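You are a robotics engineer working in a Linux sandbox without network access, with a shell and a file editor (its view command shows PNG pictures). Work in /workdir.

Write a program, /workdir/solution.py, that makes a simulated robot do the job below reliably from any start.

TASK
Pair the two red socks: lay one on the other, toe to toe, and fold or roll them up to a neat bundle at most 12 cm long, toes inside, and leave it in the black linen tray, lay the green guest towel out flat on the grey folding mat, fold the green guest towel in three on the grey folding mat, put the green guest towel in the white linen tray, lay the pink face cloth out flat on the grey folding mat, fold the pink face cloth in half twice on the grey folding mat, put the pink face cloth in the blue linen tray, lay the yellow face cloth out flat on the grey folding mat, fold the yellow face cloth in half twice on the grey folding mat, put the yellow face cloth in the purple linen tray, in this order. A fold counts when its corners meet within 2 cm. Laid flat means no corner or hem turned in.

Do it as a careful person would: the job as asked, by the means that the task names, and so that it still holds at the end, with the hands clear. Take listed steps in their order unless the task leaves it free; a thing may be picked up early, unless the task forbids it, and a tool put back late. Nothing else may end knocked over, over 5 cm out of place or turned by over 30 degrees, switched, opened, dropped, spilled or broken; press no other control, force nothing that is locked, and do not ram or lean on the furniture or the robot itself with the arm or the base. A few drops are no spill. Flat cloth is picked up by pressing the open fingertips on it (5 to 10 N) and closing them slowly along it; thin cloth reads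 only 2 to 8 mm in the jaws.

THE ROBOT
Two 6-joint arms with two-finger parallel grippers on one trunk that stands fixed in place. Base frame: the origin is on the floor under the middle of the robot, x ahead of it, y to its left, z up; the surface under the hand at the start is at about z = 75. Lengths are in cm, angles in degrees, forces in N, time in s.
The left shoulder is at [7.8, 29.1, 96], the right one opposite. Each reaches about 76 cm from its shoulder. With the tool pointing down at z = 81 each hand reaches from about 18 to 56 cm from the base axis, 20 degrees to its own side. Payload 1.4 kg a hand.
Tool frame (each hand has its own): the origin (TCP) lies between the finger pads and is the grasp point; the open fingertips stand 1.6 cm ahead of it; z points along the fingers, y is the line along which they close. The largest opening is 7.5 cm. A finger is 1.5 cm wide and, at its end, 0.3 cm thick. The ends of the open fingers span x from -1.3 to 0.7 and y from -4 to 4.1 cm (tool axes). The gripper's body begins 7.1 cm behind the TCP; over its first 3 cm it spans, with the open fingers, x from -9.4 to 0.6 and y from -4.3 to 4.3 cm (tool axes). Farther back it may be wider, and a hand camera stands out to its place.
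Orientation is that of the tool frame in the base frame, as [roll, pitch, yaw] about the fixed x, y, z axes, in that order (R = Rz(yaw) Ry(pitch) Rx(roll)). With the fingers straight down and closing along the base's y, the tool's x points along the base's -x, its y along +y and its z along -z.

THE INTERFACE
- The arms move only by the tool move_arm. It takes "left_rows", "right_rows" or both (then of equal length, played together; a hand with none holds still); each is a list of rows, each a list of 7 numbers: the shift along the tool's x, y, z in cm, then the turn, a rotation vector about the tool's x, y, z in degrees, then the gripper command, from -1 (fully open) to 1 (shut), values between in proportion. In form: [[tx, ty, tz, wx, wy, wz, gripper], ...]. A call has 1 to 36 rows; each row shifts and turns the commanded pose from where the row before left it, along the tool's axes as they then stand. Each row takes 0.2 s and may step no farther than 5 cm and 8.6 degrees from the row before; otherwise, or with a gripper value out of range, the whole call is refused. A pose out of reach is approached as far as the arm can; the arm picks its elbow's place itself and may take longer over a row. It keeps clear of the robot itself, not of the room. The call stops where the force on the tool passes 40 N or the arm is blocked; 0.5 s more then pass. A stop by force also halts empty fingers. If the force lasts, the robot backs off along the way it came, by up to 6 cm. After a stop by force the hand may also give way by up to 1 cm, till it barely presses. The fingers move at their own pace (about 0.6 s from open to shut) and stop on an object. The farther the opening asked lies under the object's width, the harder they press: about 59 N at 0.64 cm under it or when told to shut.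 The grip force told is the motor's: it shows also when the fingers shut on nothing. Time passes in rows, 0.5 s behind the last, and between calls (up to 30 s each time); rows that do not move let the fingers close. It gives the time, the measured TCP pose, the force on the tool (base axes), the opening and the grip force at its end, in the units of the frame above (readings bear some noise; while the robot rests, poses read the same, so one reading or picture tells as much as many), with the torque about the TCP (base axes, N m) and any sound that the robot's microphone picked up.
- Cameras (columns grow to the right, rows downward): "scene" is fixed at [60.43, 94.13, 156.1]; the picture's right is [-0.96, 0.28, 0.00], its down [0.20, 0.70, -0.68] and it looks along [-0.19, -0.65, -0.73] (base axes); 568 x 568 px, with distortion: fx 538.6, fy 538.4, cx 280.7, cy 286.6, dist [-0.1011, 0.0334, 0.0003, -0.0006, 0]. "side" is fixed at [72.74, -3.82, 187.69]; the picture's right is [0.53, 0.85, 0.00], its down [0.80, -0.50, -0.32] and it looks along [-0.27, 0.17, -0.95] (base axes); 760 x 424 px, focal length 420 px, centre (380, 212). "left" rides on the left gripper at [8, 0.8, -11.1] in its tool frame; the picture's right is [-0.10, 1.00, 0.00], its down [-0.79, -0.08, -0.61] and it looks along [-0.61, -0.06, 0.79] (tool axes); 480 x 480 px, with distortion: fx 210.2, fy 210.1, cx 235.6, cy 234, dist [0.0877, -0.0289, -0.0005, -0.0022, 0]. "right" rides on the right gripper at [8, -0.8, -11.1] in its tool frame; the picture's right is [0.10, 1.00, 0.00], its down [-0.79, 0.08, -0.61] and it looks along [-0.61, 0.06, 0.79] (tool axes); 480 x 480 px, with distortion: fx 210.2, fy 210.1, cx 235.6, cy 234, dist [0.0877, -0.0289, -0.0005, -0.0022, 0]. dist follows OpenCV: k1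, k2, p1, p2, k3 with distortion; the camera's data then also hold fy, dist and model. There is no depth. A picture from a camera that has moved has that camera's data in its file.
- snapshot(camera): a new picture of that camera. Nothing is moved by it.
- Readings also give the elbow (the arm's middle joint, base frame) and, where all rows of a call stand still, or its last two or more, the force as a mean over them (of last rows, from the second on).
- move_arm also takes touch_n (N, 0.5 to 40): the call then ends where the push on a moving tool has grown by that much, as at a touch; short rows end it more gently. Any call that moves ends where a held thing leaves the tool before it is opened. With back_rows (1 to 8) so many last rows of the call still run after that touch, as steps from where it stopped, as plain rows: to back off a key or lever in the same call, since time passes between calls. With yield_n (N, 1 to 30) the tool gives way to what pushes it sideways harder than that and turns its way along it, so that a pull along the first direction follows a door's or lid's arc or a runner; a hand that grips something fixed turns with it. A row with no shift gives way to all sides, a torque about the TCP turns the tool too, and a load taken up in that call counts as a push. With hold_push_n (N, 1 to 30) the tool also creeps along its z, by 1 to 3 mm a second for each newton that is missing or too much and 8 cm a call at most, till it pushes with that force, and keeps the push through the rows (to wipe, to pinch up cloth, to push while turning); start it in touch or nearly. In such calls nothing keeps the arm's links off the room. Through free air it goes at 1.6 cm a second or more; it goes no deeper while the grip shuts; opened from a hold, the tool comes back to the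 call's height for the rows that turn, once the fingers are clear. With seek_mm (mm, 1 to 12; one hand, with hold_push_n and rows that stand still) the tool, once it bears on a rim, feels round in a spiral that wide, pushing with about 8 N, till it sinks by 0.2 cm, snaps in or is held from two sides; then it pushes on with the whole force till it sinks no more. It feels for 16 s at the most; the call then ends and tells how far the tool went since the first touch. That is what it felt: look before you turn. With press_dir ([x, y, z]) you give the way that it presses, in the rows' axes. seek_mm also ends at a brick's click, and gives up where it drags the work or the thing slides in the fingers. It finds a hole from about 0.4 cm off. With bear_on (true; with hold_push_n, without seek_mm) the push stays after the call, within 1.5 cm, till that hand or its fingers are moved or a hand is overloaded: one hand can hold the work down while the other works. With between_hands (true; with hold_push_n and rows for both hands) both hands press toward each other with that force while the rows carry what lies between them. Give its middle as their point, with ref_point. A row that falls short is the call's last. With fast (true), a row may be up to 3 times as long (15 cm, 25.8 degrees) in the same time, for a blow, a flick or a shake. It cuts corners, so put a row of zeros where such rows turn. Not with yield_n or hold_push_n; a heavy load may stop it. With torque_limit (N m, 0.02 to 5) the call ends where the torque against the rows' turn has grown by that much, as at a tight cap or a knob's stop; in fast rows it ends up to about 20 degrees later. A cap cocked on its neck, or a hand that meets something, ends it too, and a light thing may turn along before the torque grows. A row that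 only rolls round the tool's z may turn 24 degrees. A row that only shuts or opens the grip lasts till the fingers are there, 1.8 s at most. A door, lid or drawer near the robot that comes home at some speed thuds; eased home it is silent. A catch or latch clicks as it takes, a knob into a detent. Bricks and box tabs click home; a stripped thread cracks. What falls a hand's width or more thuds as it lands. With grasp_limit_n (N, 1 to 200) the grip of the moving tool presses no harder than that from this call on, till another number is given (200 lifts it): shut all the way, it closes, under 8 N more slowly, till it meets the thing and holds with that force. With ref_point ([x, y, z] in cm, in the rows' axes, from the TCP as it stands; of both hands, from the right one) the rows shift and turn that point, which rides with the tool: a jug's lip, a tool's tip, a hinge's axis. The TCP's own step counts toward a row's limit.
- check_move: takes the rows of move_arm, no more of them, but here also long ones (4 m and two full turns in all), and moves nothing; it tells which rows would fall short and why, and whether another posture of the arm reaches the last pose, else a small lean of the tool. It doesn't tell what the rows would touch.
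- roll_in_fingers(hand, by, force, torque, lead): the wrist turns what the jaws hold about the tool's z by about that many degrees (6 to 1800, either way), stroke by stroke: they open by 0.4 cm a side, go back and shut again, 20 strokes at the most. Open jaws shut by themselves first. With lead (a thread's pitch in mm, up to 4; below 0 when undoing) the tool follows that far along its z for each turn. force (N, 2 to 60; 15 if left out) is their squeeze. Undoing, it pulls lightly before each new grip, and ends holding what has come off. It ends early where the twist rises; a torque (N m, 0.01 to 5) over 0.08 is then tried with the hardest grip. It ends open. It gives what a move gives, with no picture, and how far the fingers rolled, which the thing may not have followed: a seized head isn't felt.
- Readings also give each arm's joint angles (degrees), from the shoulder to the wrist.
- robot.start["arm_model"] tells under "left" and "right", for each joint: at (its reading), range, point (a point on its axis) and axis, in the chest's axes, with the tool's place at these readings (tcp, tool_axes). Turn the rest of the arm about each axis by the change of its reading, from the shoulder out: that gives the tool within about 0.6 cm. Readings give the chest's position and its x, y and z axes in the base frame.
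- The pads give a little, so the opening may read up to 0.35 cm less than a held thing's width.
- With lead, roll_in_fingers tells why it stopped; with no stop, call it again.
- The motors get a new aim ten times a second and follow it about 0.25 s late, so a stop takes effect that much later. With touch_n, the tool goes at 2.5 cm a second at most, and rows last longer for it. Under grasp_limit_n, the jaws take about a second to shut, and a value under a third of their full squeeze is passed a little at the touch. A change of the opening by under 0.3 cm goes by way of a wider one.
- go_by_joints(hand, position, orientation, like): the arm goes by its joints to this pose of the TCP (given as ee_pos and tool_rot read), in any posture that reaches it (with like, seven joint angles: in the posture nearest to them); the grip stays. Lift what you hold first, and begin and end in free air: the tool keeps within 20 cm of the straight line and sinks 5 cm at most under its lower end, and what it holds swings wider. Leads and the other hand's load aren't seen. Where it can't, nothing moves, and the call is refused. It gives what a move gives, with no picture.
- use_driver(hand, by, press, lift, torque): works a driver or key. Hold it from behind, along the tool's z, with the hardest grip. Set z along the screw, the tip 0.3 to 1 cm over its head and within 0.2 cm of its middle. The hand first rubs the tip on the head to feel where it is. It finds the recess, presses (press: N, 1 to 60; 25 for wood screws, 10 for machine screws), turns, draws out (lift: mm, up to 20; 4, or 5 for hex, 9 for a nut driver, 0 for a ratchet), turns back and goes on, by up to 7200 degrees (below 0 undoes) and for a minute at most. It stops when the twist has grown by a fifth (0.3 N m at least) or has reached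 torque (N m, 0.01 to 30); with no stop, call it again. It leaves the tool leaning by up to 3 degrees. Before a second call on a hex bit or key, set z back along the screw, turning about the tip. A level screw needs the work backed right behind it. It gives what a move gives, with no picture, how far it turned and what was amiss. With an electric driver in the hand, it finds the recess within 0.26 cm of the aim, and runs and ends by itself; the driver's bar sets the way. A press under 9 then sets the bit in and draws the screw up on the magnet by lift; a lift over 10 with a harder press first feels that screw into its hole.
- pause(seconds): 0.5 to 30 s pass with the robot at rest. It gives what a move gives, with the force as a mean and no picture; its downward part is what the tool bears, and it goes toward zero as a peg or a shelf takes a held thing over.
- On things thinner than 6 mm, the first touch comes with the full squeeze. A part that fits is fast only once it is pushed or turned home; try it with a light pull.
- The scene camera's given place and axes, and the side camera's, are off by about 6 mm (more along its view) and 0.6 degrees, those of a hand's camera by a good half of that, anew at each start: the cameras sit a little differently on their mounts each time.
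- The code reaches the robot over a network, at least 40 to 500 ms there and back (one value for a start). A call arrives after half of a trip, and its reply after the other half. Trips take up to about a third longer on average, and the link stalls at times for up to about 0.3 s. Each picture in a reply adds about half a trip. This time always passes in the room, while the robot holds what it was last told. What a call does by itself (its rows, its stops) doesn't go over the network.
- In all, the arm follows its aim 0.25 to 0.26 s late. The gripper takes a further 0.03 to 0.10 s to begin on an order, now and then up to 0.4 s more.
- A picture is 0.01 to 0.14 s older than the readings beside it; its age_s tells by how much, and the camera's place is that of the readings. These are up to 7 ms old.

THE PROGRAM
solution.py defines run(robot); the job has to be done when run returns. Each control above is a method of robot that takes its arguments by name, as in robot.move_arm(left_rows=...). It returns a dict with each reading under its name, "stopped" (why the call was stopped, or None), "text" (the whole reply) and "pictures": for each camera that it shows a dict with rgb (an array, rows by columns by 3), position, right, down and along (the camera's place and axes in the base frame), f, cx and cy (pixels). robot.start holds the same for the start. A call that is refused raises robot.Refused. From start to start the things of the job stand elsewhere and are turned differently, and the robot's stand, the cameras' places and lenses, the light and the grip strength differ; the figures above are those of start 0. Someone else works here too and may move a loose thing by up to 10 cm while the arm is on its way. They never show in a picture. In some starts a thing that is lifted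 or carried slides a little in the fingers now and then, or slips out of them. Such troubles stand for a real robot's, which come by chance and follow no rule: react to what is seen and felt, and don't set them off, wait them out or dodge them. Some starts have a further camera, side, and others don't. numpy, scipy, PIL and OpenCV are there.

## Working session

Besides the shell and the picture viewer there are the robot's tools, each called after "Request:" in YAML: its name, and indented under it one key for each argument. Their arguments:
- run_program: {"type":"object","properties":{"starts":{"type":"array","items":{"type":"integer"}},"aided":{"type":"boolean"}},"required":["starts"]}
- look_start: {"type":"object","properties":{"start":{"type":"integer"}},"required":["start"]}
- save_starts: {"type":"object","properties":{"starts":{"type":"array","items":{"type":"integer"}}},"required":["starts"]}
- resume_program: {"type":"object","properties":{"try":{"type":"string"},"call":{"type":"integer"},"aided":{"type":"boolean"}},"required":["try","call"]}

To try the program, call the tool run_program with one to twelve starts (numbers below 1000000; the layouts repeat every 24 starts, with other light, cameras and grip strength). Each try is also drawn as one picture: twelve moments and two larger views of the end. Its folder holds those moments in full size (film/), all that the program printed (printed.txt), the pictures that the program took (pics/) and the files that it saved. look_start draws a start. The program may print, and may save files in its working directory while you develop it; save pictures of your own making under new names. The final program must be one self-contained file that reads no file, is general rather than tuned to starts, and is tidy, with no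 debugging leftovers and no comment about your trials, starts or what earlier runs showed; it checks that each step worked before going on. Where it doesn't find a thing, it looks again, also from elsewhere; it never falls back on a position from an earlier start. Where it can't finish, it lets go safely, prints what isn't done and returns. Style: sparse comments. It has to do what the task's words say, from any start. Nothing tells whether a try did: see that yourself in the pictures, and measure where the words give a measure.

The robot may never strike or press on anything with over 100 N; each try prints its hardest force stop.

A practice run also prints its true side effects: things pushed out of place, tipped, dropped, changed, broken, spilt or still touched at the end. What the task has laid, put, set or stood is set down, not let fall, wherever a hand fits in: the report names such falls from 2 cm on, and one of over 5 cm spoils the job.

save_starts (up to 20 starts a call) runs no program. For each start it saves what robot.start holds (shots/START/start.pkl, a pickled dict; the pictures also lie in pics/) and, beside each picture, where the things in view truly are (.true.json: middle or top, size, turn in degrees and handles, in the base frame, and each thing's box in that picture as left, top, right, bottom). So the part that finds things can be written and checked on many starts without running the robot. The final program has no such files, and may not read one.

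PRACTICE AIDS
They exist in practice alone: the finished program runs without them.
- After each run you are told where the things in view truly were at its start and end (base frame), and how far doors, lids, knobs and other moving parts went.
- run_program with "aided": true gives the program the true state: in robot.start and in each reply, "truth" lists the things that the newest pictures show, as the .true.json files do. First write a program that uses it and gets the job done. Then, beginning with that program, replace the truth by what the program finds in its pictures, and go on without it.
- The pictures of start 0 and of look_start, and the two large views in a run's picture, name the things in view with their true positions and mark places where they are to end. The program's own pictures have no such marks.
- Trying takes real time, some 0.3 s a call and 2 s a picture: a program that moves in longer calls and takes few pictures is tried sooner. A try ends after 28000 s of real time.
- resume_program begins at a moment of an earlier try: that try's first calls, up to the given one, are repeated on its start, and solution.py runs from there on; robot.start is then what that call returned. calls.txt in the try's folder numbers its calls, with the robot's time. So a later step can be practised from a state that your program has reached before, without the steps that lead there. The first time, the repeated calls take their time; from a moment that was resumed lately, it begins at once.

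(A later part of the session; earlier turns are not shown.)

Request:
run_program:
  starts: [144,145,146,148,149,151,156,157,161,163,165,166]
  aided: true

```text
start 144: the program ran to its end; ended at 846 s after 374 calls; force stops 0; side effects: linen yellow is still touched; wash yellow is still touched; picture: runs/040_start144/film.png
truly, at the start (base frame, cm): linen sock top [71.2, 40.1, 75.4], turned 102.0 degrees; red sock middle [26.3, 3.8, 75.7], its own corners (two of the hem, then the upper outer ends) [[18.8, -8.7, 75.8], [32.4, 1.3, 75.8], [29.8, 18.6, 75.8], [24.3, 17.4, 76.0]], the middle of its top edge [25.0, 1.2, 75.4], 100% lying open; red sock middle [43.6, 9.7, 75.7], its own corners (two of the hem, then the upper outer ends) [[37.6, -3.5, 75.8], [50.0, 7.9, 75.8], [45.6, 24.8, 75.8], [40.2, 23.1, 76.0]], the middle of its top edge [42.7, 7.0, 75.4], 100% lying open; green guest towel middle [63.0, 19.0, 77.6], its own corners [[64.6, 26.9, 75.3], [71.3, 18.8, 75.7], [54.6, 8.6, 75.4], [66.5, 24.7, 80.6]], 22% lying open; grey folding mat top [34.0, 7.2, 75.3], turned 90.0 degrees; linen towel top [33.0, 38.7, 75.4], turned -90.0 degrees; pink face cloth middle [30.8, -25.2, 77.0], its own corners [[24.7, -19.0, 76.2], [28.1, -26.4, 75.3], [23.2, -33.8, 75.7], [28.0, -17.8, 75.8]], 31% lying open; linen pink top [26.0, 57.1, 75.4], turned -94.0 degrees; yellow face cloth middle [63.2, -6.9, 76.8], its own corners [[72.9, -8.3, 77.5], [67.7, -13.6, 75.3], [55.5, -17.0, 77.1], [69.3, -1.5, 75.3]], 31% lying open; linen yellow top [44.0, 56.4, 75.4], turned -90.0 degrees; white linen tray middle [33.0, 38.7, 76.5], turned -90.0 degrees; blue linen tray middle [26.0, 57.1, 76.5], turned -94.0 degrees; purple linen tray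 middle [44.0, 56.4, 76.5], turned -90.0 degrees
truly, at the end (base frame, cm): linen sock top [71.2, 40.1, 75.4], turned 102.0 degrees; red sock middle [69.6, 39.2, 77.0], its own corners (two of the hem, then the upper outer ends) [[71.2, 37.6, 76.6], [65.5, 42.7, 77.3], [66.5, 40.7, 75.6], [68.2, 36.1, 75.5]], the middle of its top edge [66.5, 35.9, 77.8], 40% lying open; red sock middle [69.8, 39.1, 77.1], its own corners (two of the hem, then the upper outer ends) [[70.1, 37.5, 76.2], [64.4, 41.7, 76.8], [67.1, 41.1, 75.7], [68.1, 36.5, 76.1]], the middle of its top edge [67.1, 35.8, 76.4], 34% lying open; green guest towel middle [63.0, 19.0, 77.6], its own corners [[64.6, 26.9, 75.3], [71.3, 18.8, 75.7], [54.6, 8.6, 75.4], [66.4, 24.7, 80.6]], 22% lying open; grey folding mat top [34.0, 7.2, 75.3], turned 90.0 degrees; linen towel top [33.0, 38.7, 75.4], turned -90.0 degrees; pink face cloth middle [25.9, 55.8, 76.8], its own corners [[20.2, 51.0, 77.5], [19.2, 51.1, 76.9], [19.4, 51.2, 76.3], [19.7, 50.4, 75.7]], 25% lying open; linen pink top [26.0, 57.1, 75.4], turned -94.0 degrees; yellow face cloth middle [29.6, -18.3, 76.7], its own corners [[26.4, -23.1, 75.7], [26.8, -22.6, 78.5], [27.0, -23.1, 78.4], [27.4, -23.2, 77.0]], 24% lying open; linen yellow top [29.8, -15.9, 75.6], turned 175.0 degrees; purple linen tray middle [29.8, -15.9, 76.7], turned 175.0 degrees
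truly, parts that move: light switch rocker turns from -7 (shut) to 7 (open) degrees: -7 at the start, -7 to -7 on the way, -7 at the end

start 145: the program ran to its end; ended at 860 s after 382 calls; force stops 1, the hardest at 51 N; side effects: wash green is still touched; picture: runs/040_start145/film.png
truly, at the start (base frame, cm): linen sock top [70.8, 32.0, 75.4], turned -168.0 degrees; red sock middle [25.7, -1.5, 75.7], its own corners (two of the hem, then the upper outer ends) [[19.5, -14.6, 75.8], [32.0, -3.4, 75.8], [27.8, 13.6, 75.8], [22.4, 11.9, 76.0]], the middle of its top edge [24.7, -4.2, 75.4], 100% lying open; red sock middle [42.1, 5.1, 75.7], its own corners (two of the hem, then the upper outer ends) [[35.1, -7.7, 75.8], [48.3, 2.8, 75.8], [45.1, 20.0, 75.8], [39.6, 18.6, 76.0]], the middle of its top edge [40.9, 2.5, 75.4], 100% lying open; green guest towel middle [60.0, 10.7, 77.8], its own corners [[60.6, 17.4, 75.3], [68.4, 11.6, 75.8], [52.4, -0.5, 75.4], [63.4, 16.9, 80.5]], 22% lying open; grey folding mat top [34.0, 2.2, 75.3], turned 90.0 degrees; linen towel top [32.3, 33.0, 75.4], turned -88.0 degrees; pink face cloth middle [38.4, -30.9, 77.1], its own corners [[31.6, -25.2, 76.1], [35.1, -32.7, 75.3], [32.5, -38.1, 80.0], [35.8, -23.2, 76.5]], 26% lying open; linen pink top [24.3, 53.9, 75.4], turned -87.0 degrees; yellow face cloth middle [60.1, -23.4, 76.6], its own corners [[68.0, -17.2, 76.1], [67.1, -27.5, 75.3], [61.1, -35.6, 75.3], [62.3, -13.3, 75.3]], 35% lying open; linen yellow top [44.0, 51.4, 75.4], turned -90.0 degrees; white linen tray middle [32.3, 33.0, 76.5], turned -88.0 degrees
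truly, at the end (base frame, cm): linen sock top [70.8, 32.0, 75.4], turned -168.0 degrees; red sock middle [70.7, 31.4, 77.3], its own corners (two of the hem, then the upper outer ends) [[71.3, 30.8, 77.1], [67.3, 34.7, 78.7], [67.1, 33.1, 75.6], [67.9, 28.0, 75.7]], the middle of its top edge [67.9, 28.3, 77.8], 33% lying open; red sock middle [71.0, 30.9, 77.2], its own corners (two of the hem, then the upper outer ends) [[69.4, 30.6, 76.9], [66.9, 33.2, 78.6], [66.8, 33.7, 76.1], [67.3, 29.4, 76.1]], the middle of its top edge [69.8, 28.1, 76.4], 28% lying open; green guest towel middle [38.2, -2.4, 76.5], its own corners [[25.0, 2.6, 77.0], [49.4, 0.8, 77.5], [49.6, -4.7, 77.0], [28.4, -6.9, 77.7]], 34% lying open; grey folding mat top [34.0, 2.2, 75.3], turned 90.0 degrees; linen towel top [28.1, 33.0, 75.4], turned -89.0 degrees; pink face cloth middle [38.4, -30.9, 77.1], its own corners [[31.6, -25.2, 76.1], [35.1, -32.7, 75.3], [32.4, -38.1, 80.0], [35.8, -23.2, 76.5]], 26% lying open; linen pink top [24.3, 53.9, 75.4], turned -87.0 degrees; yellow face cloth middle [60.0, -23.3, 76.6], its own corners [[67.9, -17.2, 75.9], [67.2, -27.5, 75.3], [61.1, -35.6, 75.3], [62.1, -13.1, 75.3]], 36% lying open; linen yellow top [44.0, 51.5, 75.4], turned -90.0 degrees; white linen tray middle [28.1, 33.0, 76.5], turned -89.0 degrees; black linen tray middle [70.8, 32.0, 76.5], turned -168.0 degrees
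truly, parts that move: light switch rocker turns from -7 (shut) to 7 (open) degrees: -7 at the start, -7 to -7 on the way, -7 at the end

start 146: the program ran to its end; ended at 949 s after 431 calls; force stops 1, the hardest at 43 N; side effects: wash yellow is still touched; picture: runs/040_start146/film.png
truly, at the start (base frame, cm): linen sock top [67.1, 10.3, 75.4], turned 88.0 degrees; red sock middle [27.5, -12.9, 75.7], its own corners (two of the hem, then the upper outer ends) [[19.4, -25.0, 75.8], [33.5, -15.7, 75.8], [31.9, 1.7, 75.8], [26.3, 0.8, 76.0]], the middle of its top edge [26.2, -15.4, 75.4], 100% lying open; red sock middle [43.4, -18.2, 75.7], its own corners (two of the hem, then the upper outer ends) [[37.3, -31.5, 75.8], [49.8, -20.1, 75.8], [45.4, -3.1, 75.9], [40.0, -4.9, 76.0]], the middle of its top edge [42.5, -20.9, 75.4], 100% lying open; green guest towel middle [61.5, -11.6, 77.9], its own corners [[62.5, -4.4, 75.3], [69.8, -11.3, 75.8], [54.2, -22.7, 75.4], [65.0, -6.0, 80.0]], 21% lying open; grey folding mat top [34.0, -17.8, 75.3], turned 90.0 degrees; linen towel top [33.0, 13.7, 75.4], turned -90.0 degrees; pink face cloth middle [41.8, -49.9, 77.0], its own corners [[34.7, -44.4, 76.1], [39.0, -52.0, 75.3], [37.7, -60.7, 75.3], [37.8, -42.9, 76.4]], 30% lying open; linen pink top [26.0, 31.4, 75.4], turned -90.0 degrees; yellow face cloth middle [59.5, -39.8, 76.9], its own corners [[67.6, -33.6, 77.5], [67.4, -42.6, 76.5], [61.3, -52.6, 76.8], [58.9, -31.2, 75.3]], 32% lying open; linen yellow top [45.2, 31.9, 75.4], turned -87.0 degrees; white linen tray middle [33.0, 13.7, 76.5], turned -90.0 degrees; blue linen tray middle [26.0, 31.4, 76.5], turned -90.0 degrees; purple linen tray middle [45.2, 31.9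, 76.5], turned -87.0 degrees
truly, at the end (base frame, cm): linen sock top [67.1, 10.3, 75.4], turned 88.0 degrees; red sock middle [66.3, 10.0, 77.2], its own corners (two of the hem, then the upper outer ends) [[67.3, 7.7, 76.8], [65.4, 14.3, 79.7], [62.7, 13.6, 75.6], [61.7, 9.2, 75.6]], the middle of its top edge [62.8, 8.4, 77.2], 33% lying open; red sock middle [66.4, 10.1, 77.1], its own corners (two of the hem, then the upper outer ends) [[64.7, 12.1, 76.8], [64.6, 13.9, 78.8], [62.6, 13.9, 75.8], [61.3, 9.2, 76.7]], the middle of its top edge [64.8, 8.0, 76.6], 30% lying open; green guest towel middle [61.5, -11.6, 77.8], its own corners [[62.5, -4.4, 75.3], [69.8, -11.3, 75.8], [54.2, -22.7, 75.4], [64.8, -5.9, 80.2]], 21% lying open; grey folding mat top [34.0, -17.8, 75.3], turned 90.0 degrees; linen towel top [33.0, 13.7, 75.4], turned -90.0 degrees; pink face cloth middle [26.0, 30.5, 76.7], its own corners [[20.3, 24.5, 75.7], [21.4, 24.1, 77.3], [20.0, 24.9, 77.0], [19.9, 26.8, 78.5]], 26% lying open; linen pink top [26.0, 31.4, 75.4], turned -90.0 degrees; yellow face cloth middle [34.3, -8.7, 76.4], its own corners [[26.6, -6.4, 75.6], [26.2, -6.4, 76.0], [27.3, -11.0, 77.6], [28.6, -6.0, 75.6]], 26% lying open; linen yellow top [45.2, 31.9, 75.4], turned -87.0 degrees; white linen tray middle [33.0, 13.7, 76.5], turned -90.0 degrees; black linen tray middle [67.1, 10.3, 76.5], turned 88.0 degrees; blue linen tray middle [26.0, 31.4, 76.5], turned -90.0 degrees; purple linen tray middle [45.2, 31.9, 76.5], turned -87.0 degrees
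truly, parts that move: brown carton right bottom flap turns from 90 (shut) to 0 (open) degrees: -0 at the start, -0 to -0 on the way, -0 at the end; light switch rocker turns from -7 (shut) to 7 (open) degrees: -7 at the start, -7 to -7 on the way, -7 at the end

start 148: the program ran to its end; ended at 928 s after 420 calls; force stops 3, the hardest at 54 N; side effects: none; picture: runs/040_start148/film.png
truly, at the start (base frame, cm): linen sock top [70.8, 25.8, 75.4], turned -108.0 degrees; red sock middle [26.4, -6.8, 75.7], its own corners (two of the hem, then the upper outer ends) [[18.1, -18.8, 75.8], [32.3, -9.7, 75.8], [31.0, 7.7, 75.8], [25.4, 6.9, 76.0]], the middle of its top edge [25.0, -9.3, 75.4], 100% lying open; red sock middle [43.8, -9.3, 75.7], its own corners (two of the hem, then the upper outer ends) [[38.0, -22.6, 75.8], [50.2, -11.1, 75.8], [45.6, 5.8, 75.8], [40.2, 4.0, 76.0]], the middle of its top edge [42.9, -12.0, 75.4], 100% lying open; green guest towel middle [59.7, 0.3, 77.1], its own corners [[61.7, 6.8, 75.3], [69.2, 0.7, 75.7], [52.6, -10.5, 75.4], [47.9, 8.1, 75.6]], 31% lying open; grey folding mat top [34.0, -7.8, 75.3], turned 90.0 degrees; linen towel top [33.0, 23.7, 75.4], turned -90.0 degrees; pink face cloth middle [39.0, -41.2, 76.9], its own corners [[33.3, -33.3, 75.9], [36.5, -42.2, 75.3], [33.0, -51.6, 75.1], [38.4, -31.2, 75.4]], 33% lying open; linen pink top [26.0, 41.4, 75.4], turned -90.0 degrees; yellow face cloth middle [57.6, -28.4, 76.8], its own corners [[66.7, -23.5, 75.5], [63.3, -33.5, 75.3], [57.2, -40.6, 75.3], [59.4, -19.1, 75.3]], 33% lying open; linen yellow top [43.7, 41.6, 75.4], turned -91.0 degrees; white linen tray middle [33.0, 23.7, 76.5], turned -90.0 degrees; blue linen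 tray middle [26.0, 41.4, 76.5], turned -90.0 degrees; purple linen tray middle [43.7, 41.6, 76.5], turned -91.0 degrees
truly, at the end (base frame, cm): linen sock top [70.8, 25.8, 75.4], turned -108.0 degrees; red sock middle [68.8, 24.0, 77.2], its own corners (two of the hem, then the upper outer ends) [[67.1, 22.2, 76.3], [69.2, 27.3, 81.0], [65.8, 27.7, 75.6], [64.7, 22.1, 75.9]], the middle of its top edge [66.8, 21.7, 78.3], 33% lying open; red sock middle [69.6, 24.8, 77.1], its own corners (two of the hem, then the upper outer ends) [[65.0, 26.0, 76.8], [67.8, 27.1, 80.4], [65.9, 28.0, 75.7], [65.0, 22.9, 76.7]], the middle of its top edge [70.2, 22.9, 77.1], 29% lying open; green guest towel middle [60.4, -3.9, 76.9], its own corners [[55.1, -2.2, 76.2], [49.7, -3.2, 75.6], [54.5, -16.5, 75.3], [52.5, -10.1, 76.7]], 29% lying open; grey folding mat top [34.0, -7.8, 75.3], turned 90.0 degrees; linen towel top [34.2, -37.8, 75.6], turned -132.0 degrees; pink face cloth middle [35.8, -9.2, 76.2], its own corners [[24.0, -21.5, 78.1], [47.1, -21.1, 75.6], [47.1, 3.7, 75.6], [24.7, 0.0, 76.7]], 88% lying open; linen pink top [20.8, -10.5, 75.7], turned -126.0 degrees; yellow face cloth middle [43.9, 41.2, 76.7], its own corners [[38.2, 36.1, 75.7], [38.5, 34.7, 75.9], [37.5, 35.4, 77.0], [38.5, 37.0, 78.5]], 28% lying open; linen yellow top [43.7, 41.6, 75.4], turned -91.0 degrees; white linen tray middle [34.2, -37.8, 76.7], turned -132.0 degrees; blue linen tray middle [20.8, -10.5, 76.8], turned -126.0 degrees; black linen tray middle [70.8, 25.8, 76.5], turned -108.0 degrees; purple linen tray middle [43.7, 41.6, 76.5], turned -91.0 degrees
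truly, parts that move: brown carton back wall turns from 90 (shut) to 0 (open) degrees: 178 at the start, 178 to 178 on the way, 178 at the end; brown carton back top flap turns from 90 (shut) to 0 (open) degrees: 0 at the start, 0 to 0 on the way, 0 at the end; brown carton back bottom flap turns from 90 (shut) to 0 (open) degrees: 0 at the start, 0 to 0 on the way, 0 at the end; brown carton right wall turns from 90 (shut) to 0 (open) degrees: 2 at the start, 2 to 2 on the way, 2 at the end; brown carton right bottom flap turns from 90 (shut) to 0 (open) degrees: -0 at the start, -0 to -0 on the way, -0 at the end

start 149: the program ran to its end; ended at 961 s after 356 calls; force stops 0; side effects: wash green is still touched; picture: runs/040_start149/film.png
truly, at the start (base frame, cm): linen sock top [65.7, 47.6, 75.4], turned 157.0 degrees; red sock middle [26.6, 19.3, 75.7], its own corners (two of the hem, then the upper outer ends) [[18.6, 7.2, 75.8], [32.6, 16.5, 75.8], [30.8, 34.0, 75.8], [25.2, 33.0, 76.0]], the middle of its top edge [25.3, 16.8, 75.4], 100% lying open; red sock middle [42.3, 18.8, 75.7], its own corners (two of the hem, then the upper outer ends) [[36.2, 5.6, 75.8], [48.7, 16.9, 75.8], [44.3, 33.9, 75.8], [38.9, 32.2, 76.0]], the middle of its top edge [41.4, 16.1, 75.4], 100% lying open; green guest towel middle [60.9, 28.8, 77.1], its own corners [[61.9, 36.7, 75.3], [70.2, 30.3, 75.7], [55.8, 18.3, 75.4], [48.8, 35.5, 75.7]], 31% lying open; grey folding mat top [34.0, 17.2, 75.3], turned 90.0 degrees; linen towel top [33.0, 48.7, 75.4], turned -90.0 degrees; pink face cloth middle [38.6, -16.2, 77.2], its own corners [[32.7, -8.4, 76.1], [35.3, -17.4, 75.3], [43.7, -20.0, 78.8], [37.5, -6.0, 75.3]], 26% lying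 open; linen pink top [25.1, 66.9, 75.4], turned -93.0 degrees; yellow face cloth middle [56.9, -5.3, 76.9], its own corners [[66.5, -2.8, 77.2], [63.9, -9.9, 75.7], [54.1, -17.8, 76.0], [58.6, 2.9, 75.5]], 31% lying open; linen yellow top [44.0, 66.4, 75.4], turned -90.0 degrees; white linen tray middle [33.0, 48.7, 76.5], turned -90.0 degrees
truly, at the end (base frame, cm): linen sock top [65.7, 47.7, 75.4], turned 157.0 degrees; red sock middle [67.1, 45.9, 77.2], its own corners (two of the hem, then the upper outer ends) [[67.7, 43.1, 76.2], [62.6, 48.1, 79.4], [62.9, 48.6, 75.7], [64.2, 42.9, 75.7]], the middle of its top edge [65.6, 42.2, 77.5], 34% lying open; red sock middle [67.1, 45.9, 77.1], its own corners (two of the hem, then the upper outer ends) [[64.9, 43.1, 76.5], [61.9, 47.0, 78.2], [62.5, 48.1, 76.1], [64.2, 43.4, 76.3]], the middle of its top edge [67.3, 43.2, 77.3], 28% lying open; green guest towel middle [36.8, 10.7, 75.9], its own corners [[48.6, 26.6, 75.6], [24.2, 24.7, 77.3], [24.6, 10.5, 77.7], [48.9, 12.0, 77.0]], 65% lying open; grey folding mat top [34.0, 17.2, 75.3], turned 90.0 degrees; linen towel top [32.9, 49.0, 75.4], turned -91.0 degrees; pink face cloth middle [38.7, -16.1, 77.1], its own corners [[32.7, -8.5, 76.0], [35.3, -17.4, 75.3], [43.7, -20.0, 78.7], [38.7, -5.5, 75.3]], 26% lying open; linen pink top [25.1, 66.9, 75.4], turned -93.0 degrees; yellow face cloth middle [56.9, -5.2, 76.8], its own corners [[66.5, -2.8, 77.1], [63.9, -9.9, 75.7], [54.1, -17.8, 76.0], [58.3, 3.7, 75.3]], 32% lying open; linen yellow top [44.0, 66.4, 75.4], turned -90.0 degrees

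start 151: the program ran to its end; ended at 901 s after 376 calls; force stops 0; side effects: wash green is still touched; picture: runs/040_start151/film.png
truly, at the start (base frame, cm): linen sock top [65.7, 27.6, 75.4], turned -37.0 degrees; red sock middle [26.6, -8.8, 75.7], its own corners (two of the hem, then the upper outer ends) [[18.2, -20.7, 75.8], [32.5, -11.8, 75.8], [31.3, 5.6, 75.8], [25.7, 4.9, 76.0]], the middle of its top edge [25.2, -11.3, 75.4], 100% lying open; red sock middle [43.1, -11.6, 75.7], its own corners (two of the hem, then the upper outer ends) [[36.7, -24.5, 75.6], [49.4, -13.7, 75.8], [45.5, 3.4, 75.8], [40.0, 1.8, 76.0]], the middle of its top edge [42.1, -14.3, 75.4], 100% lying open; green guest towel middle [58.5, -0.9, 77.0], its own corners [[64.1, 9.4, 75.3], [68.5, -0.9, 75.9], [51.4, -9.3, 75.4], [47.0, 7.5, 75.6]], 34% lying open; grey folding mat top [34.0, -7.8, 75.3], turned 90.0 degrees; linen towel top [32.7, 23.2, 75.4], turned -91.0 degrees; pink face cloth middle [38.6, -41.1, 77.1], its own corners [[29.7, -37.6, 76.5], [35.2, -43.4, 75.3], [42.1, -40.7, 79.4], [34.2, -32.0, 76.4]], 25% lying open; linen pink top [25.4, 41.9, 75.4], turned -91.0 degrees; yellow face cloth middle [62.6, -32.4, 76.9], its own corners [[72.2, -31.2, 78.1], [68.3, -37.9, 75.3], [58.5, -44.5, 76.6], [66.4, -24.9, 75.3]], 31% lying open; linen yellow top [44.0, 41.4, 75.4], turned -90.0 degrees; white linen tray middle [32.7, 23.2, 76.5], turned -91.0 degrees; blue linen tray middle [25.4, 41.9, 76.5], turned -91.0 degrees; purple linen tray middle [44.0, 41.4, 76.5], turned -90.0 degrees
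truly, at the end (base frame, cm): linen sock top [65.7, 27.6, 75.4], turned -37.0 degrees; red sock middle [65.8, 28.2, 77.5], its own corners (two of the hem, then the upper outer ends) [[65.2, 26.4, 77.4], [64.3, 32.6, 80.7], [62.1, 30.0, 75.9], [62.1, 24.5, 75.7]], the middle of its top edge [64.0, 27.1, 77.8], 35% lying open; red sock middle [65.8, 27.5, 77.3], its own corners (two of the hem, then the upper outer ends) [[63.1, 26.5, 77.2], [63.2, 31.1, 79.5], [61.9, 29.5, 76.2], [61.2, 24.6, 77.2]], the middle of its top edge [66.6, 26.5, 78.0], 32% lying open; green guest towel middle [38.5, -4.2, 75.8], its own corners [[50.1, 11.6, 77.5], [34.0, -0.3, 76.1], [25.6, -22.1, 76.6], [48.5, -21.1, 76.1]], 84% lying open; grey folding mat top [34.0, -7.8, 75.3], turned 90.0 degrees; linen towel top [34.4, 24.1, 75.4], turned -90.0 degrees; pink face cloth middle [38.6, -41.0, 77.0], its own corners [[29.8, -37.6, 76.5], [35.2, -43.4, 75.3], [41.6, -40.3, 79.3], [34.0, -32.5, 75.5]], 25% lying open; linen pink top [25.4, 41.9, 75.4], turned -91.0 degrees; yellow face cloth middle [62.6, -32.4, 76.9], its own corners [[72.2, -31.2, 78.1], [68.3, -37.9, 75.3], [58.5, -44.5, 76.6], [66.4, -24.9, 75.3]], 31% lying open; linen yellow top [44.0, 41.4, 75.4], turned -90.0 degrees; white linen tray middle [34.4, 24.1, 76.5], turned -90.0 degrees; black linen tray middle [65.7, 27.6, 76.5], turned -37.0 degrees; purple linen tray middle [44.0, 41.4, 76.5], turned -90.0 degrees; blue linen tray middle [25.4, 41.9, 76.5], turned -91.0 degrees

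start 156: the program ran to its end; ended at 917 s after 425 calls; force stops 2, the hardest at 40 N; side effects: none; picture: runs/040_start156/film.png
truly, at the start (base frame, cm): linen sock top [67.0, 57.1, 75.4], turned -135.0 degrees; red sock middle [27.5, 13.7, 75.7], its own corners (two of the hem, then the upper outer ends) [[21.7, 0.3, 75.8], [33.9, 11.9, 75.8], [29.2, 28.8, 75.8], [23.8, 26.9, 76.0]], the middle of its top edge [26.6, 10.9, 75.4], 100% lying open; red sock middle [43.4, 11.7, 75.7], its own corners (two of the hem, then the upper outer ends) [[37.3, -1.5, 75.8], [49.8, 9.9, 75.8], [45.4, 26.8, 75.9], [40.0, 25.1, 76.0]], the middle of its top edge [42.5, 9.0, 75.4], 100% lying open; green guest towel middle [62.0, 19.6, 77.0], its own corners [[61.2, 28.0, 75.3], [71.1, 23.5, 75.9], [57.5, 8.1, 75.4], [48.2, 23.3, 76.9]], 33% lying open; grey folding mat top [34.0, 12.2, 75.3], turned 90.0 degrees; linen towel top [33.0, 43.7, 75.4], turned -90.0 degrees; pink face cloth middle [34.8, -20.5, 77.1], its own corners [[26.2, -17.2, 76.7], [31.3, -22.8, 75.3], [36.9, -18.7, 79.5], [30.2, -11.6, 76.4]], 24% lying open; linen pink top [26.0, 61.4, 75.4], turned -90.0 degrees; yellow face cloth middle [58.6, -10.8, 76.8], its own corners [[67.3, -5.6, 76.9], [65.8, -14.2, 75.3], [58.1, -23.2, 75.5], [61.1, -1.6, 75.3]], 34% lying open; linen yellow top [44.0, 61.4, 75.4], turned -90.0 degrees; white linen tray middle [33.0, 43.7, 76.5], turned -90.0 degrees
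truly, at the end (base frame, cm): linen sock top [67.0, 57.1, 75.4], turned -135.0 degrees; red sock middle [66.1, 56.6, 77.2], its own corners (two of the hem, then the upper outer ends) [[67.7, 57.0, 76.6], [61.7, 57.4, 79.6], [61.7, 58.3, 75.6], [63.7, 54.3, 75.5]], the middle of its top edge [65.2, 52.1, 77.1], 33% lying open; red sock middle [66.3, 56.6, 77.1], its own corners (two of the hem, then the upper outer ends) [[65.3, 56.5, 77.0], [61.1, 56.4, 78.4], [61.6, 57.6, 76.1], [64.2, 52.8, 75.8]], the middle of its top edge [66.3, 53.5, 76.3], 31% lying open; green guest towel middle [61.4, 20.3, 77.2], its own corners [[61.0, 28.0, 75.3], [71.1, 23.4, 75.3], [55.9, 21.0, 75.9], [56.2, 21.7, 80.7]], 26% lying open; grey folding mat top [34.0, 12.2, 75.3], turned 90.0 degrees; linen towel top [33.0, 43.8, 75.4], turned -90.0 degrees; pink face cloth middle [27.0, 61.5, 76.7], its own corners [[32.7, 55.2, 77.6], [33.3, 55.3, 76.9], [32.2, 55.3, 75.8], [30.7, 56.9, 78.8]], 26% lying open; linen pink top [26.0, 61.4, 75.4], turned -90.0 degrees; yellow face cloth middle [31.0, 3.0, 76.6], its own corners [[24.1, 16.4, 76.4], [26.0, -7.4, 77.9], [24.3, -6.5, 78.6], [30.6, 7.3, 75.7]], 47% lying open; linen yellow top [43.9, 61.4, 75.4], turned -90.0 degrees; white linen tray middle [33.0, 43.8, 76.5], turned -90.0 degrees
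truly, parts that move: light switch rocker turns from -7 (shut) to 7 (open) degrees: -7 at the start, -7 to -7 on the way, -7 at the end

start 157: the program ran to its end; ended at 961 s after 404 calls; force stops 0; side effects: wash pink is still touched; picture: runs/040_start157/film.png
truly, at the start (base frame, cm): linen sock top [64.7, 34.2, 75.4], turned -98.0 degrees; red sock middle [25.4, 6.0, 75.7], its own corners (two of the hem, then the upper outer ends) [[18.9, -7.1, 75.8], [31.7, 3.9, 75.8], [27.9, 21.0, 75.8], [22.4, 19.4, 76.0]], the middle of its top edge [24.4, 3.3, 75.4], 100% lying open; red sock middle [41.3, -0.7, 75.7], its own corners (two of the hem, then the upper outer ends) [[34.7, -13.7, 75.8], [47.6, -2.8, 75.8], [43.9, 14.3, 75.8], [38.4, 12.8, 76.0]], the middle of its top edge [40.2, -3.3, 75.4], 100% lying open; green guest towel middle [59.1, 10.0, 77.7], its own corners [[61.0, 18.8, 75.3], [67.5, 10.4, 75.6], [50.9, -0.5, 75.7], [62.5, 16.3, 80.3]], 22% lying open; grey folding mat top [34.0, 2.2, 75.3], turned 90.0 degrees; linen towel top [33.0, 33.7, 75.4], turned -90.0 degrees; pink face cloth middle [36.1, -31.5, 77.0], its own corners [[28.5, -26.5, 76.0], [33.1, -33.5, 75.3], [30.7, -41.2, 77.1], [32.5, -22.3, 76.7]], 29% lying open; linen pink top [23.8, 53.1, 75.4], turned -89.0 degrees; yellow face cloth middle [60.9, -16.2, 76.9], its own corners [[70.7, -14.7, 76.9], [66.8, -21.4, 75.4], [56.6, -28.0, 76.3], [64.2, -8.7, 75.4]], 31% lying open; linen yellow top [42.9, 51.9, 75.4], turned -91.0 degrees; white linen tray middle [33.0, 33.7, 76.5], turned -90.0 degrees
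truly, at the end (base frame, cm): linen sock top [64.7, 34.2, 75.4], turned -98.0 degrees; red sock middle [65.0, 34.4, 77.2], its own corners (two of the hem, then the upper outer ends) [[61.9, 33.4, 77.3], [63.5, 37.6, 80.3], [60.2, 35.3, 75.6], [61.5, 30.9, 75.5]], the middle of its top edge [63.3, 31.3, 77.8], 34% lying open; red sock middle [65.2, 33.5, 77.0], its own corners (two of the hem, then the upper outer ends) [[60.5, 32.4, 77.6], [62.3, 35.5, 79.6], [60.4, 35.0, 76.0], [61.1, 30.4, 76.6]], the middle of its top edge [66.6, 31.8, 76.9], 33% lying open; green guest towel middle [59.2, 11.6, 77.4], its own corners [[62.9, 20.0, 75.3], [67.6, 10.6, 75.3], [52.5, 15.1, 78.2], [57.8, 14.1, 80.7]], 24% lying open; grey folding mat top [34.0, 2.2, 75.3], turned 90.0 degrees; linen towel top [33.0, 33.7, 75.4], turned -90.0 degrees; pink face cloth middle [29.9, -1.7, 76.1], its own corners [[27.4, -8.0, 75.6], [45.1, 1.7, 75.8], [23.0, 12.4, 75.6], [32.1, -5.7, 76.0]], 63% lying open; linen pink top [23.8, 53.1, 75.4], turned -89.0 degrees; yellow face cloth middle [42.6, 51.2, 76.7], its own corners [[36.5, 47.1, 77.4], [36.5, 45.0, 76.7], [36.6, 45.2, 76.1], [36.5, 46.4, 75.7]], 27% lying open; linen yellow top [42.9, 51.9, 75.4], turned -91.0 degrees; white linen tray middle [33.0, 33.7, 76.5], turned -90.0 degrees; black linen tray middle [64.7, 34.2, 76.5], turned -98.0 degrees
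truly, parts that move: light switch rocker turns from -7 (shut) to 7 (open) degrees: -7 at the start, -7 to -7 on the way, -7 at the end

start 161: the program ran to its end; ended at 944 s after 368 calls; force stops 0; side effects: none; picture: runs/040_start161/film.png
truly, at the start (base frame, cm): linen sock top [67.5, 3.3, 75.4], turned -131.0 degrees; red sock middle [26.9, -27.9, 75.7], its own corners (two of the hem, then the upper outer ends) [[18.6, -39.9, 75.8], [32.9, -30.8, 75.8], [31.5, -13.4, 75.8], [25.9, -14.2, 76.0]], the middle of its top edge [25.5, -30.4, 75.4], 100% lying open; red sock middle [43.8, -26.8, 75.7], its own corners (two of the hem, then the upper outer ends) [[37.2, -39.7, 75.9], [50.1, -28.9, 75.9], [46.2, -11.8, 75.9], [40.8, -13.4, 76.0]], the middle of its top edge [42.8, -29.5, 75.4], 100% lying open; green guest towel middle [61.5, -21.6, 77.9], its own corners [[62.5, -14.4, 75.3], [69.8, -21.3, 75.8], [54.2, -32.7, 75.4], [65.0, -16.0, 80.0]], 21% lying open; grey folding mat top [34.0, -27.8, 75.3], turned 90.0 degrees; linen towel top [33.0, 3.7, 75.4], turned -90.0 degrees; pink face cloth middle [34.3, -59.9, 77.0], its own corners [[27.6, -53.7, 76.0], [31.1, -61.5, 75.3], [30.6, -71.0, 75.4], [30.7, -52.1, 76.8]], 29% lying open; linen pink top [26.0, 21.4, 75.4], turned -90.0 degrees; yellow face cloth middle [60.6, -47.1, 76.9], its own corners [[70.2, -43.7, 77.5], [68.0, -52.5, 75.3], [54.5, -58.5, 75.3], [64.3, -41.6, 76.0]], 35% lying open; linen yellow top [45.0, 21.8, 75.4], turned -91.0 degrees; address label middle [37.5, 38.0, 82.5], turned -90.0 degrees; label feeder middle [40.1, 38.0, 78.7], turned -90.0 degrees; blue linen tray middle [26.0, 21.4, 76.5], turned -90.0 degrees; purple linen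 tray middle [45.0, 21.8, 76.5], turned -91.0 degrees; red tape gun middle [35.3, 52.9, 77.9], turned 2.0 degrees; white linen tray middle [33.0, 3.7, 76.5], turned -90.0 degrees
truly, at the end (base frame, cm): linen sock top [67.5, 3.3, 75.4], turned -131.0 degrees; red sock middle [64.7, 5.0, 77.3], its own corners (two of the hem, then the upper outer ends) [[64.5, 5.1, 77.0], [63.7, 8.5, 79.9], [62.7, 8.4, 75.6], [60.8, 4.9, 75.9]], the middle of its top edge [61.1, 3.7, 76.9], 30% lying open; red sock middle [65.1, 5.6, 77.3], its own corners (two of the hem, then the upper outer ends) [[63.0, 6.3, 76.7], [64.4, 10.4, 79.2], [62.5, 9.1, 76.6], [60.8, 4.5, 76.5]], the middle of its top edge [62.1, 4.6, 77.5], 30% lying open; green guest towel middle [61.5, -21.6, 77.9], its own corners [[62.5, -14.4, 75.3], [69.8, -21.3, 75.8], [54.2, -32.7, 75.4], [65.0, -16.0, 80.0]], 21% lying open; grey folding mat top [34.0, -27.8, 75.3], turned 90.0 degrees; linen towel top [33.0, 3.7, 75.4], turned -90.0 degrees; pink face cloth middle [25.3, 20.8, 76.7], its own corners [[20.0, 15.6, 77.6], [19.4, 17.2, 77.7], [19.3, 14.5, 76.2], [19.7, 13.9, 78.3]], 28% lying open; linen pink top [26.0, 21.4, 75.4], turned -90.0 degrees; yellow face cloth middle [31.2, -29.9, 76.0], its own corners [[25.7, -42.6, 76.7], [26.0, -41.7, 76.0], [25.1, -17.3, 75.7], [27.4, -19.5, 78.3]], 52% lying open; linen yellow top [45.0, 21.8, 75.4], turned -91.0 degrees; address label middle [37.4, 38.1, 82.5], turned -90.0 degrees; red tape gun middle [35.3, 52.9, 77.9], turned 2.0 degrees; label feeder middle [40.0, 38.1, 78.7], turned -90.0 degrees; blue linen tray middle [26.0, 21.4, 76.5], turned -90.0 degrees; brown carton back wall middle [34.0, 73.0, 76.1], turned to 178.0 degrees (shut 90.0, open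 0.0); brown carton back top flap middle [42.6, 73.0, 76.1], turned to 0.0 degrees (shut 90.0, open 0.0)
truly, parts that move: brown carton right bottom flap turns from 90 (shut) to 0 (open) degrees: -0 at the start, -0 to -0 on the way, -0 at the end; brown carton back bottom flap turns from 90 (shut) to 0 (open) degrees: 0 at the start, 0 to 0 on the way, 0 at the end; brown carton right wall turns from 90 (shut) to 0 (open) degrees: 2 at the start, 2 to 2 on the way, 2 at the end; brown carton back wall turns from 90 (shut) to 0 (open) degrees: 178 at the start, 178 to 178 on the way, 178 at the end; brown carton back top flap turns from 90 (shut) to 0 (open) degrees: 0 at the start, 0 to 0 on the way, 0 at the end; light switch rocker turns from -7 (shut) to 7 (open) degrees: -7 at the start, -7 to -7 on the way, -7 at the end

start 163: the program ran to its end; ended at 946 s after 457 calls; force stops 2, the hardest at 41 N; side effects: wash yellow is still touched; picture: runs/040_start163/film.png
truly, at the start (base frame, cm): linen sock top [62.9, 57.8, 75.4], turned -178.0 degrees; red sock middle [27.0, 11.6, 75.7], its own corners (two of the hem, then the upper outer ends) [[20.2, -1.3, 75.9], [33.2, 9.4, 75.8], [29.7, 26.6, 75.9], [24.2, 25.1, 76.0]], the middle of its top edge [25.9, 8.9, 75.4], 100% lying open; red sock middle [41.9, 14.7, 75.7], its own corners (two of the hem, then the upper outer ends) [[35.6, 1.6, 75.9], [48.2, 12.8, 75.8], [44.0, 29.8, 75.8], [38.6, 28.1, 76.0]], the middle of its top edge [40.9, 12.0, 75.4], 100% lying open; green guest towel middle [66.9, 24.9, 77.6], its own corners [[72.6, 33.4, 75.3], [74.5, 22.0, 75.7], [54.6, 16.7, 75.4], [72.4, 28.7, 79.6]], 23% lying open; grey folding mat top [34.0, 17.2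, 75.3], turned 90.0 degrees; linen towel top [30.8, 48.0, 75.4], turned -91.0 degrees; pink face cloth middle [31.1, -16.1, 77.4], its own corners [[24.8, -8.4, 76.1], [27.8, -17.6, 75.3], [34.7, -17.6, 79.5], [29.7, -6.2, 76.1]], 24% lying open; linen pink top [23.7, 68.3, 75.4], turned -91.0 degrees; yellow face cloth middle [57.3, -4.0, 76.9], its own corners [[66.7, -0.8, 77.3], [64.4, -8.7, 75.9], [55.7, -16.4, 76.2], [58.6, 4.4, 75.3]], 31% lying open; linen yellow top [43.4, 66.5, 75.4], turned -91.0 degrees; white linen tray middle [30.8, 48.0, 76.5], turned -91.0 degrees; purple linen tray middle [43.4, 66.5, 76.5], turned -91.0 degrees; blue linen tray middle [23.7, 68.3, 76.5], turned -91.0 degrees; black linen tray middle [62.9, 57.8, 76.5], turned -178.0 degrees
truly, at the end (base frame, cm): linen sock top [62.9, 57.8, 75.4], turned -178.0 degrees; red sock middle [61.8, 55.7, 77.3], its own corners (two of the hem, then the upper outer ends) [[62.2, 55.1, 77.0], [56.2, 57.3, 79.1], [58.6, 56.1, 75.5], [62.0, 51.4, 75.8]], the middle of its top edge [59.8, 51.8, 77.1], 37% lying open; red sock middle [62.0, 55.5, 77.2], its own corners (two of the hem, then the upper outer ends) [[59.3, 55.4, 77.2], [56.4, 56.0, 78.7], [58.5, 55.6, 76.2], [60.6, 51.4, 76.6]], the middle of its top edge [61.9, 53.0, 76.8], 30% lying open; green guest towel middle [66.9, 24.9, 77.6], its own corners [[72.6, 33.4, 75.3], [74.5, 22.0, 75.7], [54.6, 16.7, 75.4], [72.4, 28.7, 79.6]], 23% lying open; grey folding mat top [34.0, 17.2, 75.3], turned 90.0 degrees; linen towel top [31.4, 49.2, 75.4], turned -89.0 degrees; pink face cloth middle [24.3, 67.9, 76.7], its own corners [[30.1, 62.3, 77.7], [30.3, 61.4, 77.5], [29.4, 61.2, 75.7], [28.2, 63.7, 78.9]], 27% lying open; linen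 pink top [23.4, 68.3, 75.4], turned -91.0 degrees; yellow face cloth middle [36.0, 10.5, 75.8], its own corners [[49.3, -0.6, 75.6], [46.4, 23.8, 76.5], [28.0, 19.6, 76.7], [27.6, 0.4, 76.2]], 90% lying open; linen yellow top [43.1, 66.0, 75.4], turned -89.0 degrees; white linen tray middle [31.4, 49.2, 76.5], turned -89.0 degrees
truly, parts that move: light switch rocker turns from -7 (shut) to 7 (open) degrees: -7 at the start, -7 to -7 on the way, -7 at the end

start 165: the program ran to its end; ended at 1001 s after 438 calls; force stops 3, the hardest at 49 N; side effects: none; picture: runs/040_start165/film.png
truly, at the start (base frame, cm): linen sock top [63.5, 8.7, 75.4], turned -88.0 degrees; red sock middle [27.5, -17.9, 75.7], its own corners (two of the hem, then the upper outer ends) [[20.9, -30.8, 75.8], [33.8, -20.0, 75.8], [30.0, -2.9, 75.8], [24.5, -4.5, 76.0]], the middle of its top edge [26.5, -20.6, 75.4], 100% lying open; red sock middle [43.7, -21.2, 75.7], its own corners (two of the hem, then the upper outer ends) [[37.2, -34.0, 75.9], [50.0, -23.2, 75.8], [46.0, -6.1, 75.8], [40.5, -7.8, 76.0]], the middle of its top edge [42.8, -23.9, 75.4], 100% lying open; green guest towel middle [61.5, -11.6, 77.9], its own corners [[62.5, -4.4, 75.3], [69.8, -11.3, 75.8], [54.2, -22.8, 75.4], [65.0, -6.0, 80.0]], 21% lying open; grey folding mat top [34.0, -17.8, 75.3], turned 90.0 degrees; linen towel top [33.0, 12.6, 75.4], turned -90.0 degrees; pink face cloth middle [30.9, -51.1, 76.9], its own corners [[24.0, -45.1, 76.0], [27.5, -53.1, 75.3], [27.1, -62.0, 75.5], [28.0, -42.5, 76.4]], 29% lying open; linen pink top [24.6, 35.8, 75.4], turned 91.0 degrees; yellow face cloth middle [59.8, -42.5, 76.9], its own corners [[69.1, -39.5,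 77.6], [65.8, -47.4, 75.3], [58.5, -54.5, 76.2], [61.8, -34.5, 75.3]], 29% lying open; linen yellow top [43.6, 32.2, 75.4], turned -87.0 degrees; white linen tray middle [33.0, 12.6, 76.5], turned -90.0 degrees; blue linen tray middle [24.6, 35.8, 76.5], turned 91.0 degrees; purple linen tray middle [43.6, 32.2, 76.5], turned -87.0 degrees; black linen tray middle [63.5, 8.7, 76.5], turned -88.0 degrees
truly, at the end (base frame, cm): linen sock top [63.7, 8.6, 75.4], turned -89.0 degrees; red sock middle [63.4, 8.6, 77.2], its own corners (two of the hem, then the upper outer ends) [[63.1, 7.7, 76.8], [61.4, 13.8, 78.0], [61.3, 11.5, 75.7], [59.9, 6.1, 75.6]], the middle of its top edge [59.4, 7.5, 77.5], 35% lying open; red sock middle [63.2, 7.8, 77.2], its own corners (two of the hem, then the upper outer ends) [[59.4, 8.9, 76.7], [60.2, 12.3, 78.1], [61.3, 11.2, 76.1], [59.4, 6.5, 76.4]], the middle of its top edge [61.8, 5.9, 77.3], 28% lying open; green guest towel middle [39.5, -11.1, 76.1], its own corners [[51.6, -4.6, 78.9], [28.7, -10.3, 78.7], [26.3, -26.2, 76.3], [51.6, -25.2, 75.5]], 63% lying open; grey folding mat top [34.0, -17.8, 75.3], turned 90.0 degrees; linen towel top [33.2, 12.7, 75.6], turned -97.0 degrees; pink face cloth middle [30.8, -51.0, 76.9], its own corners [[23.8, -45.4, 76.0], [27.5, -53.1, 75.3], [27.2, -62.1, 75.2], [28.5, -41.5, 75.6]], 30% lying open; linen pink top [24.6, 35.8, 75.4], turned 91.0 degrees; yellow face cloth middle [59.4, -42.4, 76.8], its own corners [[68.7, -39.0, 78.2], [65.8, -47.3, 75.3], [58.5, -54.6, 76.2], [59.1, -32.7, 75.3]], 32% lying open; linen yellow top [43.6, 32.2, 75.4], turned -87.0 degrees; address label middle [37.5, 48.0, 82.5], turned -90.0 degrees; blue linen tray middle [24.6, 35.8, 76.5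], turned 91.0 degrees; label feeder middle [40.1, 48.0, 78.7], turned -90.0 degrees; red tape gun middle [35.4, 62.9, 77.9], turned 2.0 degrees; purple linen tray middle [43.6, 32.2, 76.5], turned -87.0 degrees; brown carton back bottom flap middle [25.4, 83.0, 76.1], turned to 0.0 degrees (shut 90.0, open 0.0)
truly, parts that move: brown carton back bottom flap turns from 90 (shut) to 0 (open) degrees: 0 at the start, 0 to 0 on the way, 0 at the end; light switch rocker turns from -7 (shut) to 7 (open) degrees: -7 at the start, -7 to -7 on the way, -7 at the end; brown carton back wall turns from 90 (shut) to 0 (open) degrees: 178 at the start, 178 to 178 on the way, 178 at the end; brown carton right bottom flap turns from 90 (shut) to 0 (open) degrees: -0 at the start, -0 to -0 on the way, -0 at the end

start 166: the program ran to its end; ended at 936 s after 406 calls; force stops 0; side effects: none; picture: runs/040_start166/film.png
truly, at the start (base frame, cm): linen sock top [64.4, 39.4, 75.4], turned 113.0 degrees; red sock middle [25.5, 5.6, 75.7], its own corners (two of the hem, then the upper outer ends) [[18.5, -7.2, 75.8], [31.7, 3.3, 75.8], [28.5, 20.5, 75.8], [23.0, 19.1, 76.0]], the middle of its top edge [24.3, 3.0, 75.4], 100% lying open; red sock middle [40.4, 11.3, 75.7], its own corners (two of the hem, then the upper outer ends) [[34.4, -1.9, 75.8], [46.8, 9.5, 75.8], [42.3, 26.4, 75.8], [36.9, 24.7, 76.0]], the middle of its top edge [39.5, 8.6, 75.4], 100% lying open; green guest towel middle [68.0, 14.7, 77.1], its own corners [[73.5, 23.1, 75.3], [77.0, 12.2, 76.0], [57.4, 8.1, 75.4], [63.0, 25.7, 75.3]], 30% lying open; grey folding mat top [34.0, 7.2, 75.3], turned 90.0 degrees; linen towel top [33.0, 38.7, 75.4], turned -90.0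 degrees; pink face cloth middle [40.6, -26.0, 77.0], its own corners [[31.8, -23.2, 76.5], [37.3, -27.9, 75.3], [40.7, -26.5, 80.4], [35.4, -17.6, 75.7]], 26% lying open; linen pink top [23.9, 62.1, 75.4], turned 90.0 degrees; yellow face cloth middle [60.5, -16.0, 76.8], its own corners [[70.5, -14.6, 76.9], [67.2, -20.7, 75.5], [55.0, -27.9, 76.9], [64.4, -8.8, 75.5]], 32% lying open; linen yellow top [44.0, 56.4, 75.4], turned -90.0 degrees; white linen tray middle [33.0, 38.7, 76.5], turned -90.0 degrees
truly, at the end (base frame, cm): linen sock top [64.4, 39.4, 75.4], turned 113.0 degrees; red sock middle [66.0, 38.9, 77.2], its own corners (two of the hem, then the upper outer ends) [[65.1, 37.7, 76.7], [62.8, 41.6, 80.4], [60.9, 39.6, 75.6], [63.0, 34.6, 76.1]], the middle of its top edge [64.5, 36.1, 76.9], 33% lying open; red sock middle [65.7, 38.9, 77.1], its own corners (two of the hem, then the upper outer ends) [[61.3, 39.6, 77.2], [62.3, 40.4, 79.0], [60.8, 39.8, 75.7], [61.9, 35.4, 77.0]], the middle of its top edge [67.4, 37.0, 77.6], 33% lying open; green guest towel middle [37.0, -3.1, 76.3], its own corners [[24.2, 1.5, 76.5], [48.7, 0.6, 77.7], [50.3, -7.6, 77.6], [25.4, -9.4, 77.7]], 35% lying open; grey folding mat top [34.0, 7.2, 75.3], turned 90.0 degrees; linen towel top [33.0, 38.7, 75.4], turned -90.0 degrees; pink face cloth middle [40.6, -26.0, 77.0], its own corners [[31.8, -23.2, 76.5], [37.3, -27.9, 75.3], [40.7, -26.5, 80.4], [35.4, -17.6, 75.7]], 26% lying open; linen pink top [23.9, 62.1, 75.4], turned 90.0 degrees; yellow face cloth middle [60.5, -16.0, 76.8], its own corners [[70.5, -14.6, 76.9], [67.2, -20.7, 75.5], [55.0, -27.9, 76.9], [64.4, -8.8, 75.5]], 32% lying open; linen yellow top [44.0, 56.4, 75.4], turned -90.0 degrees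; blue linen tray middle [23.9, 62.1, 76.5], turned 90.0 degrees; white linen tray middle [33.0, 38.7, 76.5], turned -90.0 degrees; purple linen tray middle [44.0, 56.4, 76.5], turned -90.0 degrees; address label middle [37.5, 73.0, 82.5], turned -90.0 degrees; label feeder middle [40.1, 73.0, 78.7], turned -90.0 degrees
truly, parts that move: light switch rocker turns from -7 (shut) to 7 (open) degrees: -7 at the start, -7 to -7 on the way, -7 at the end
```

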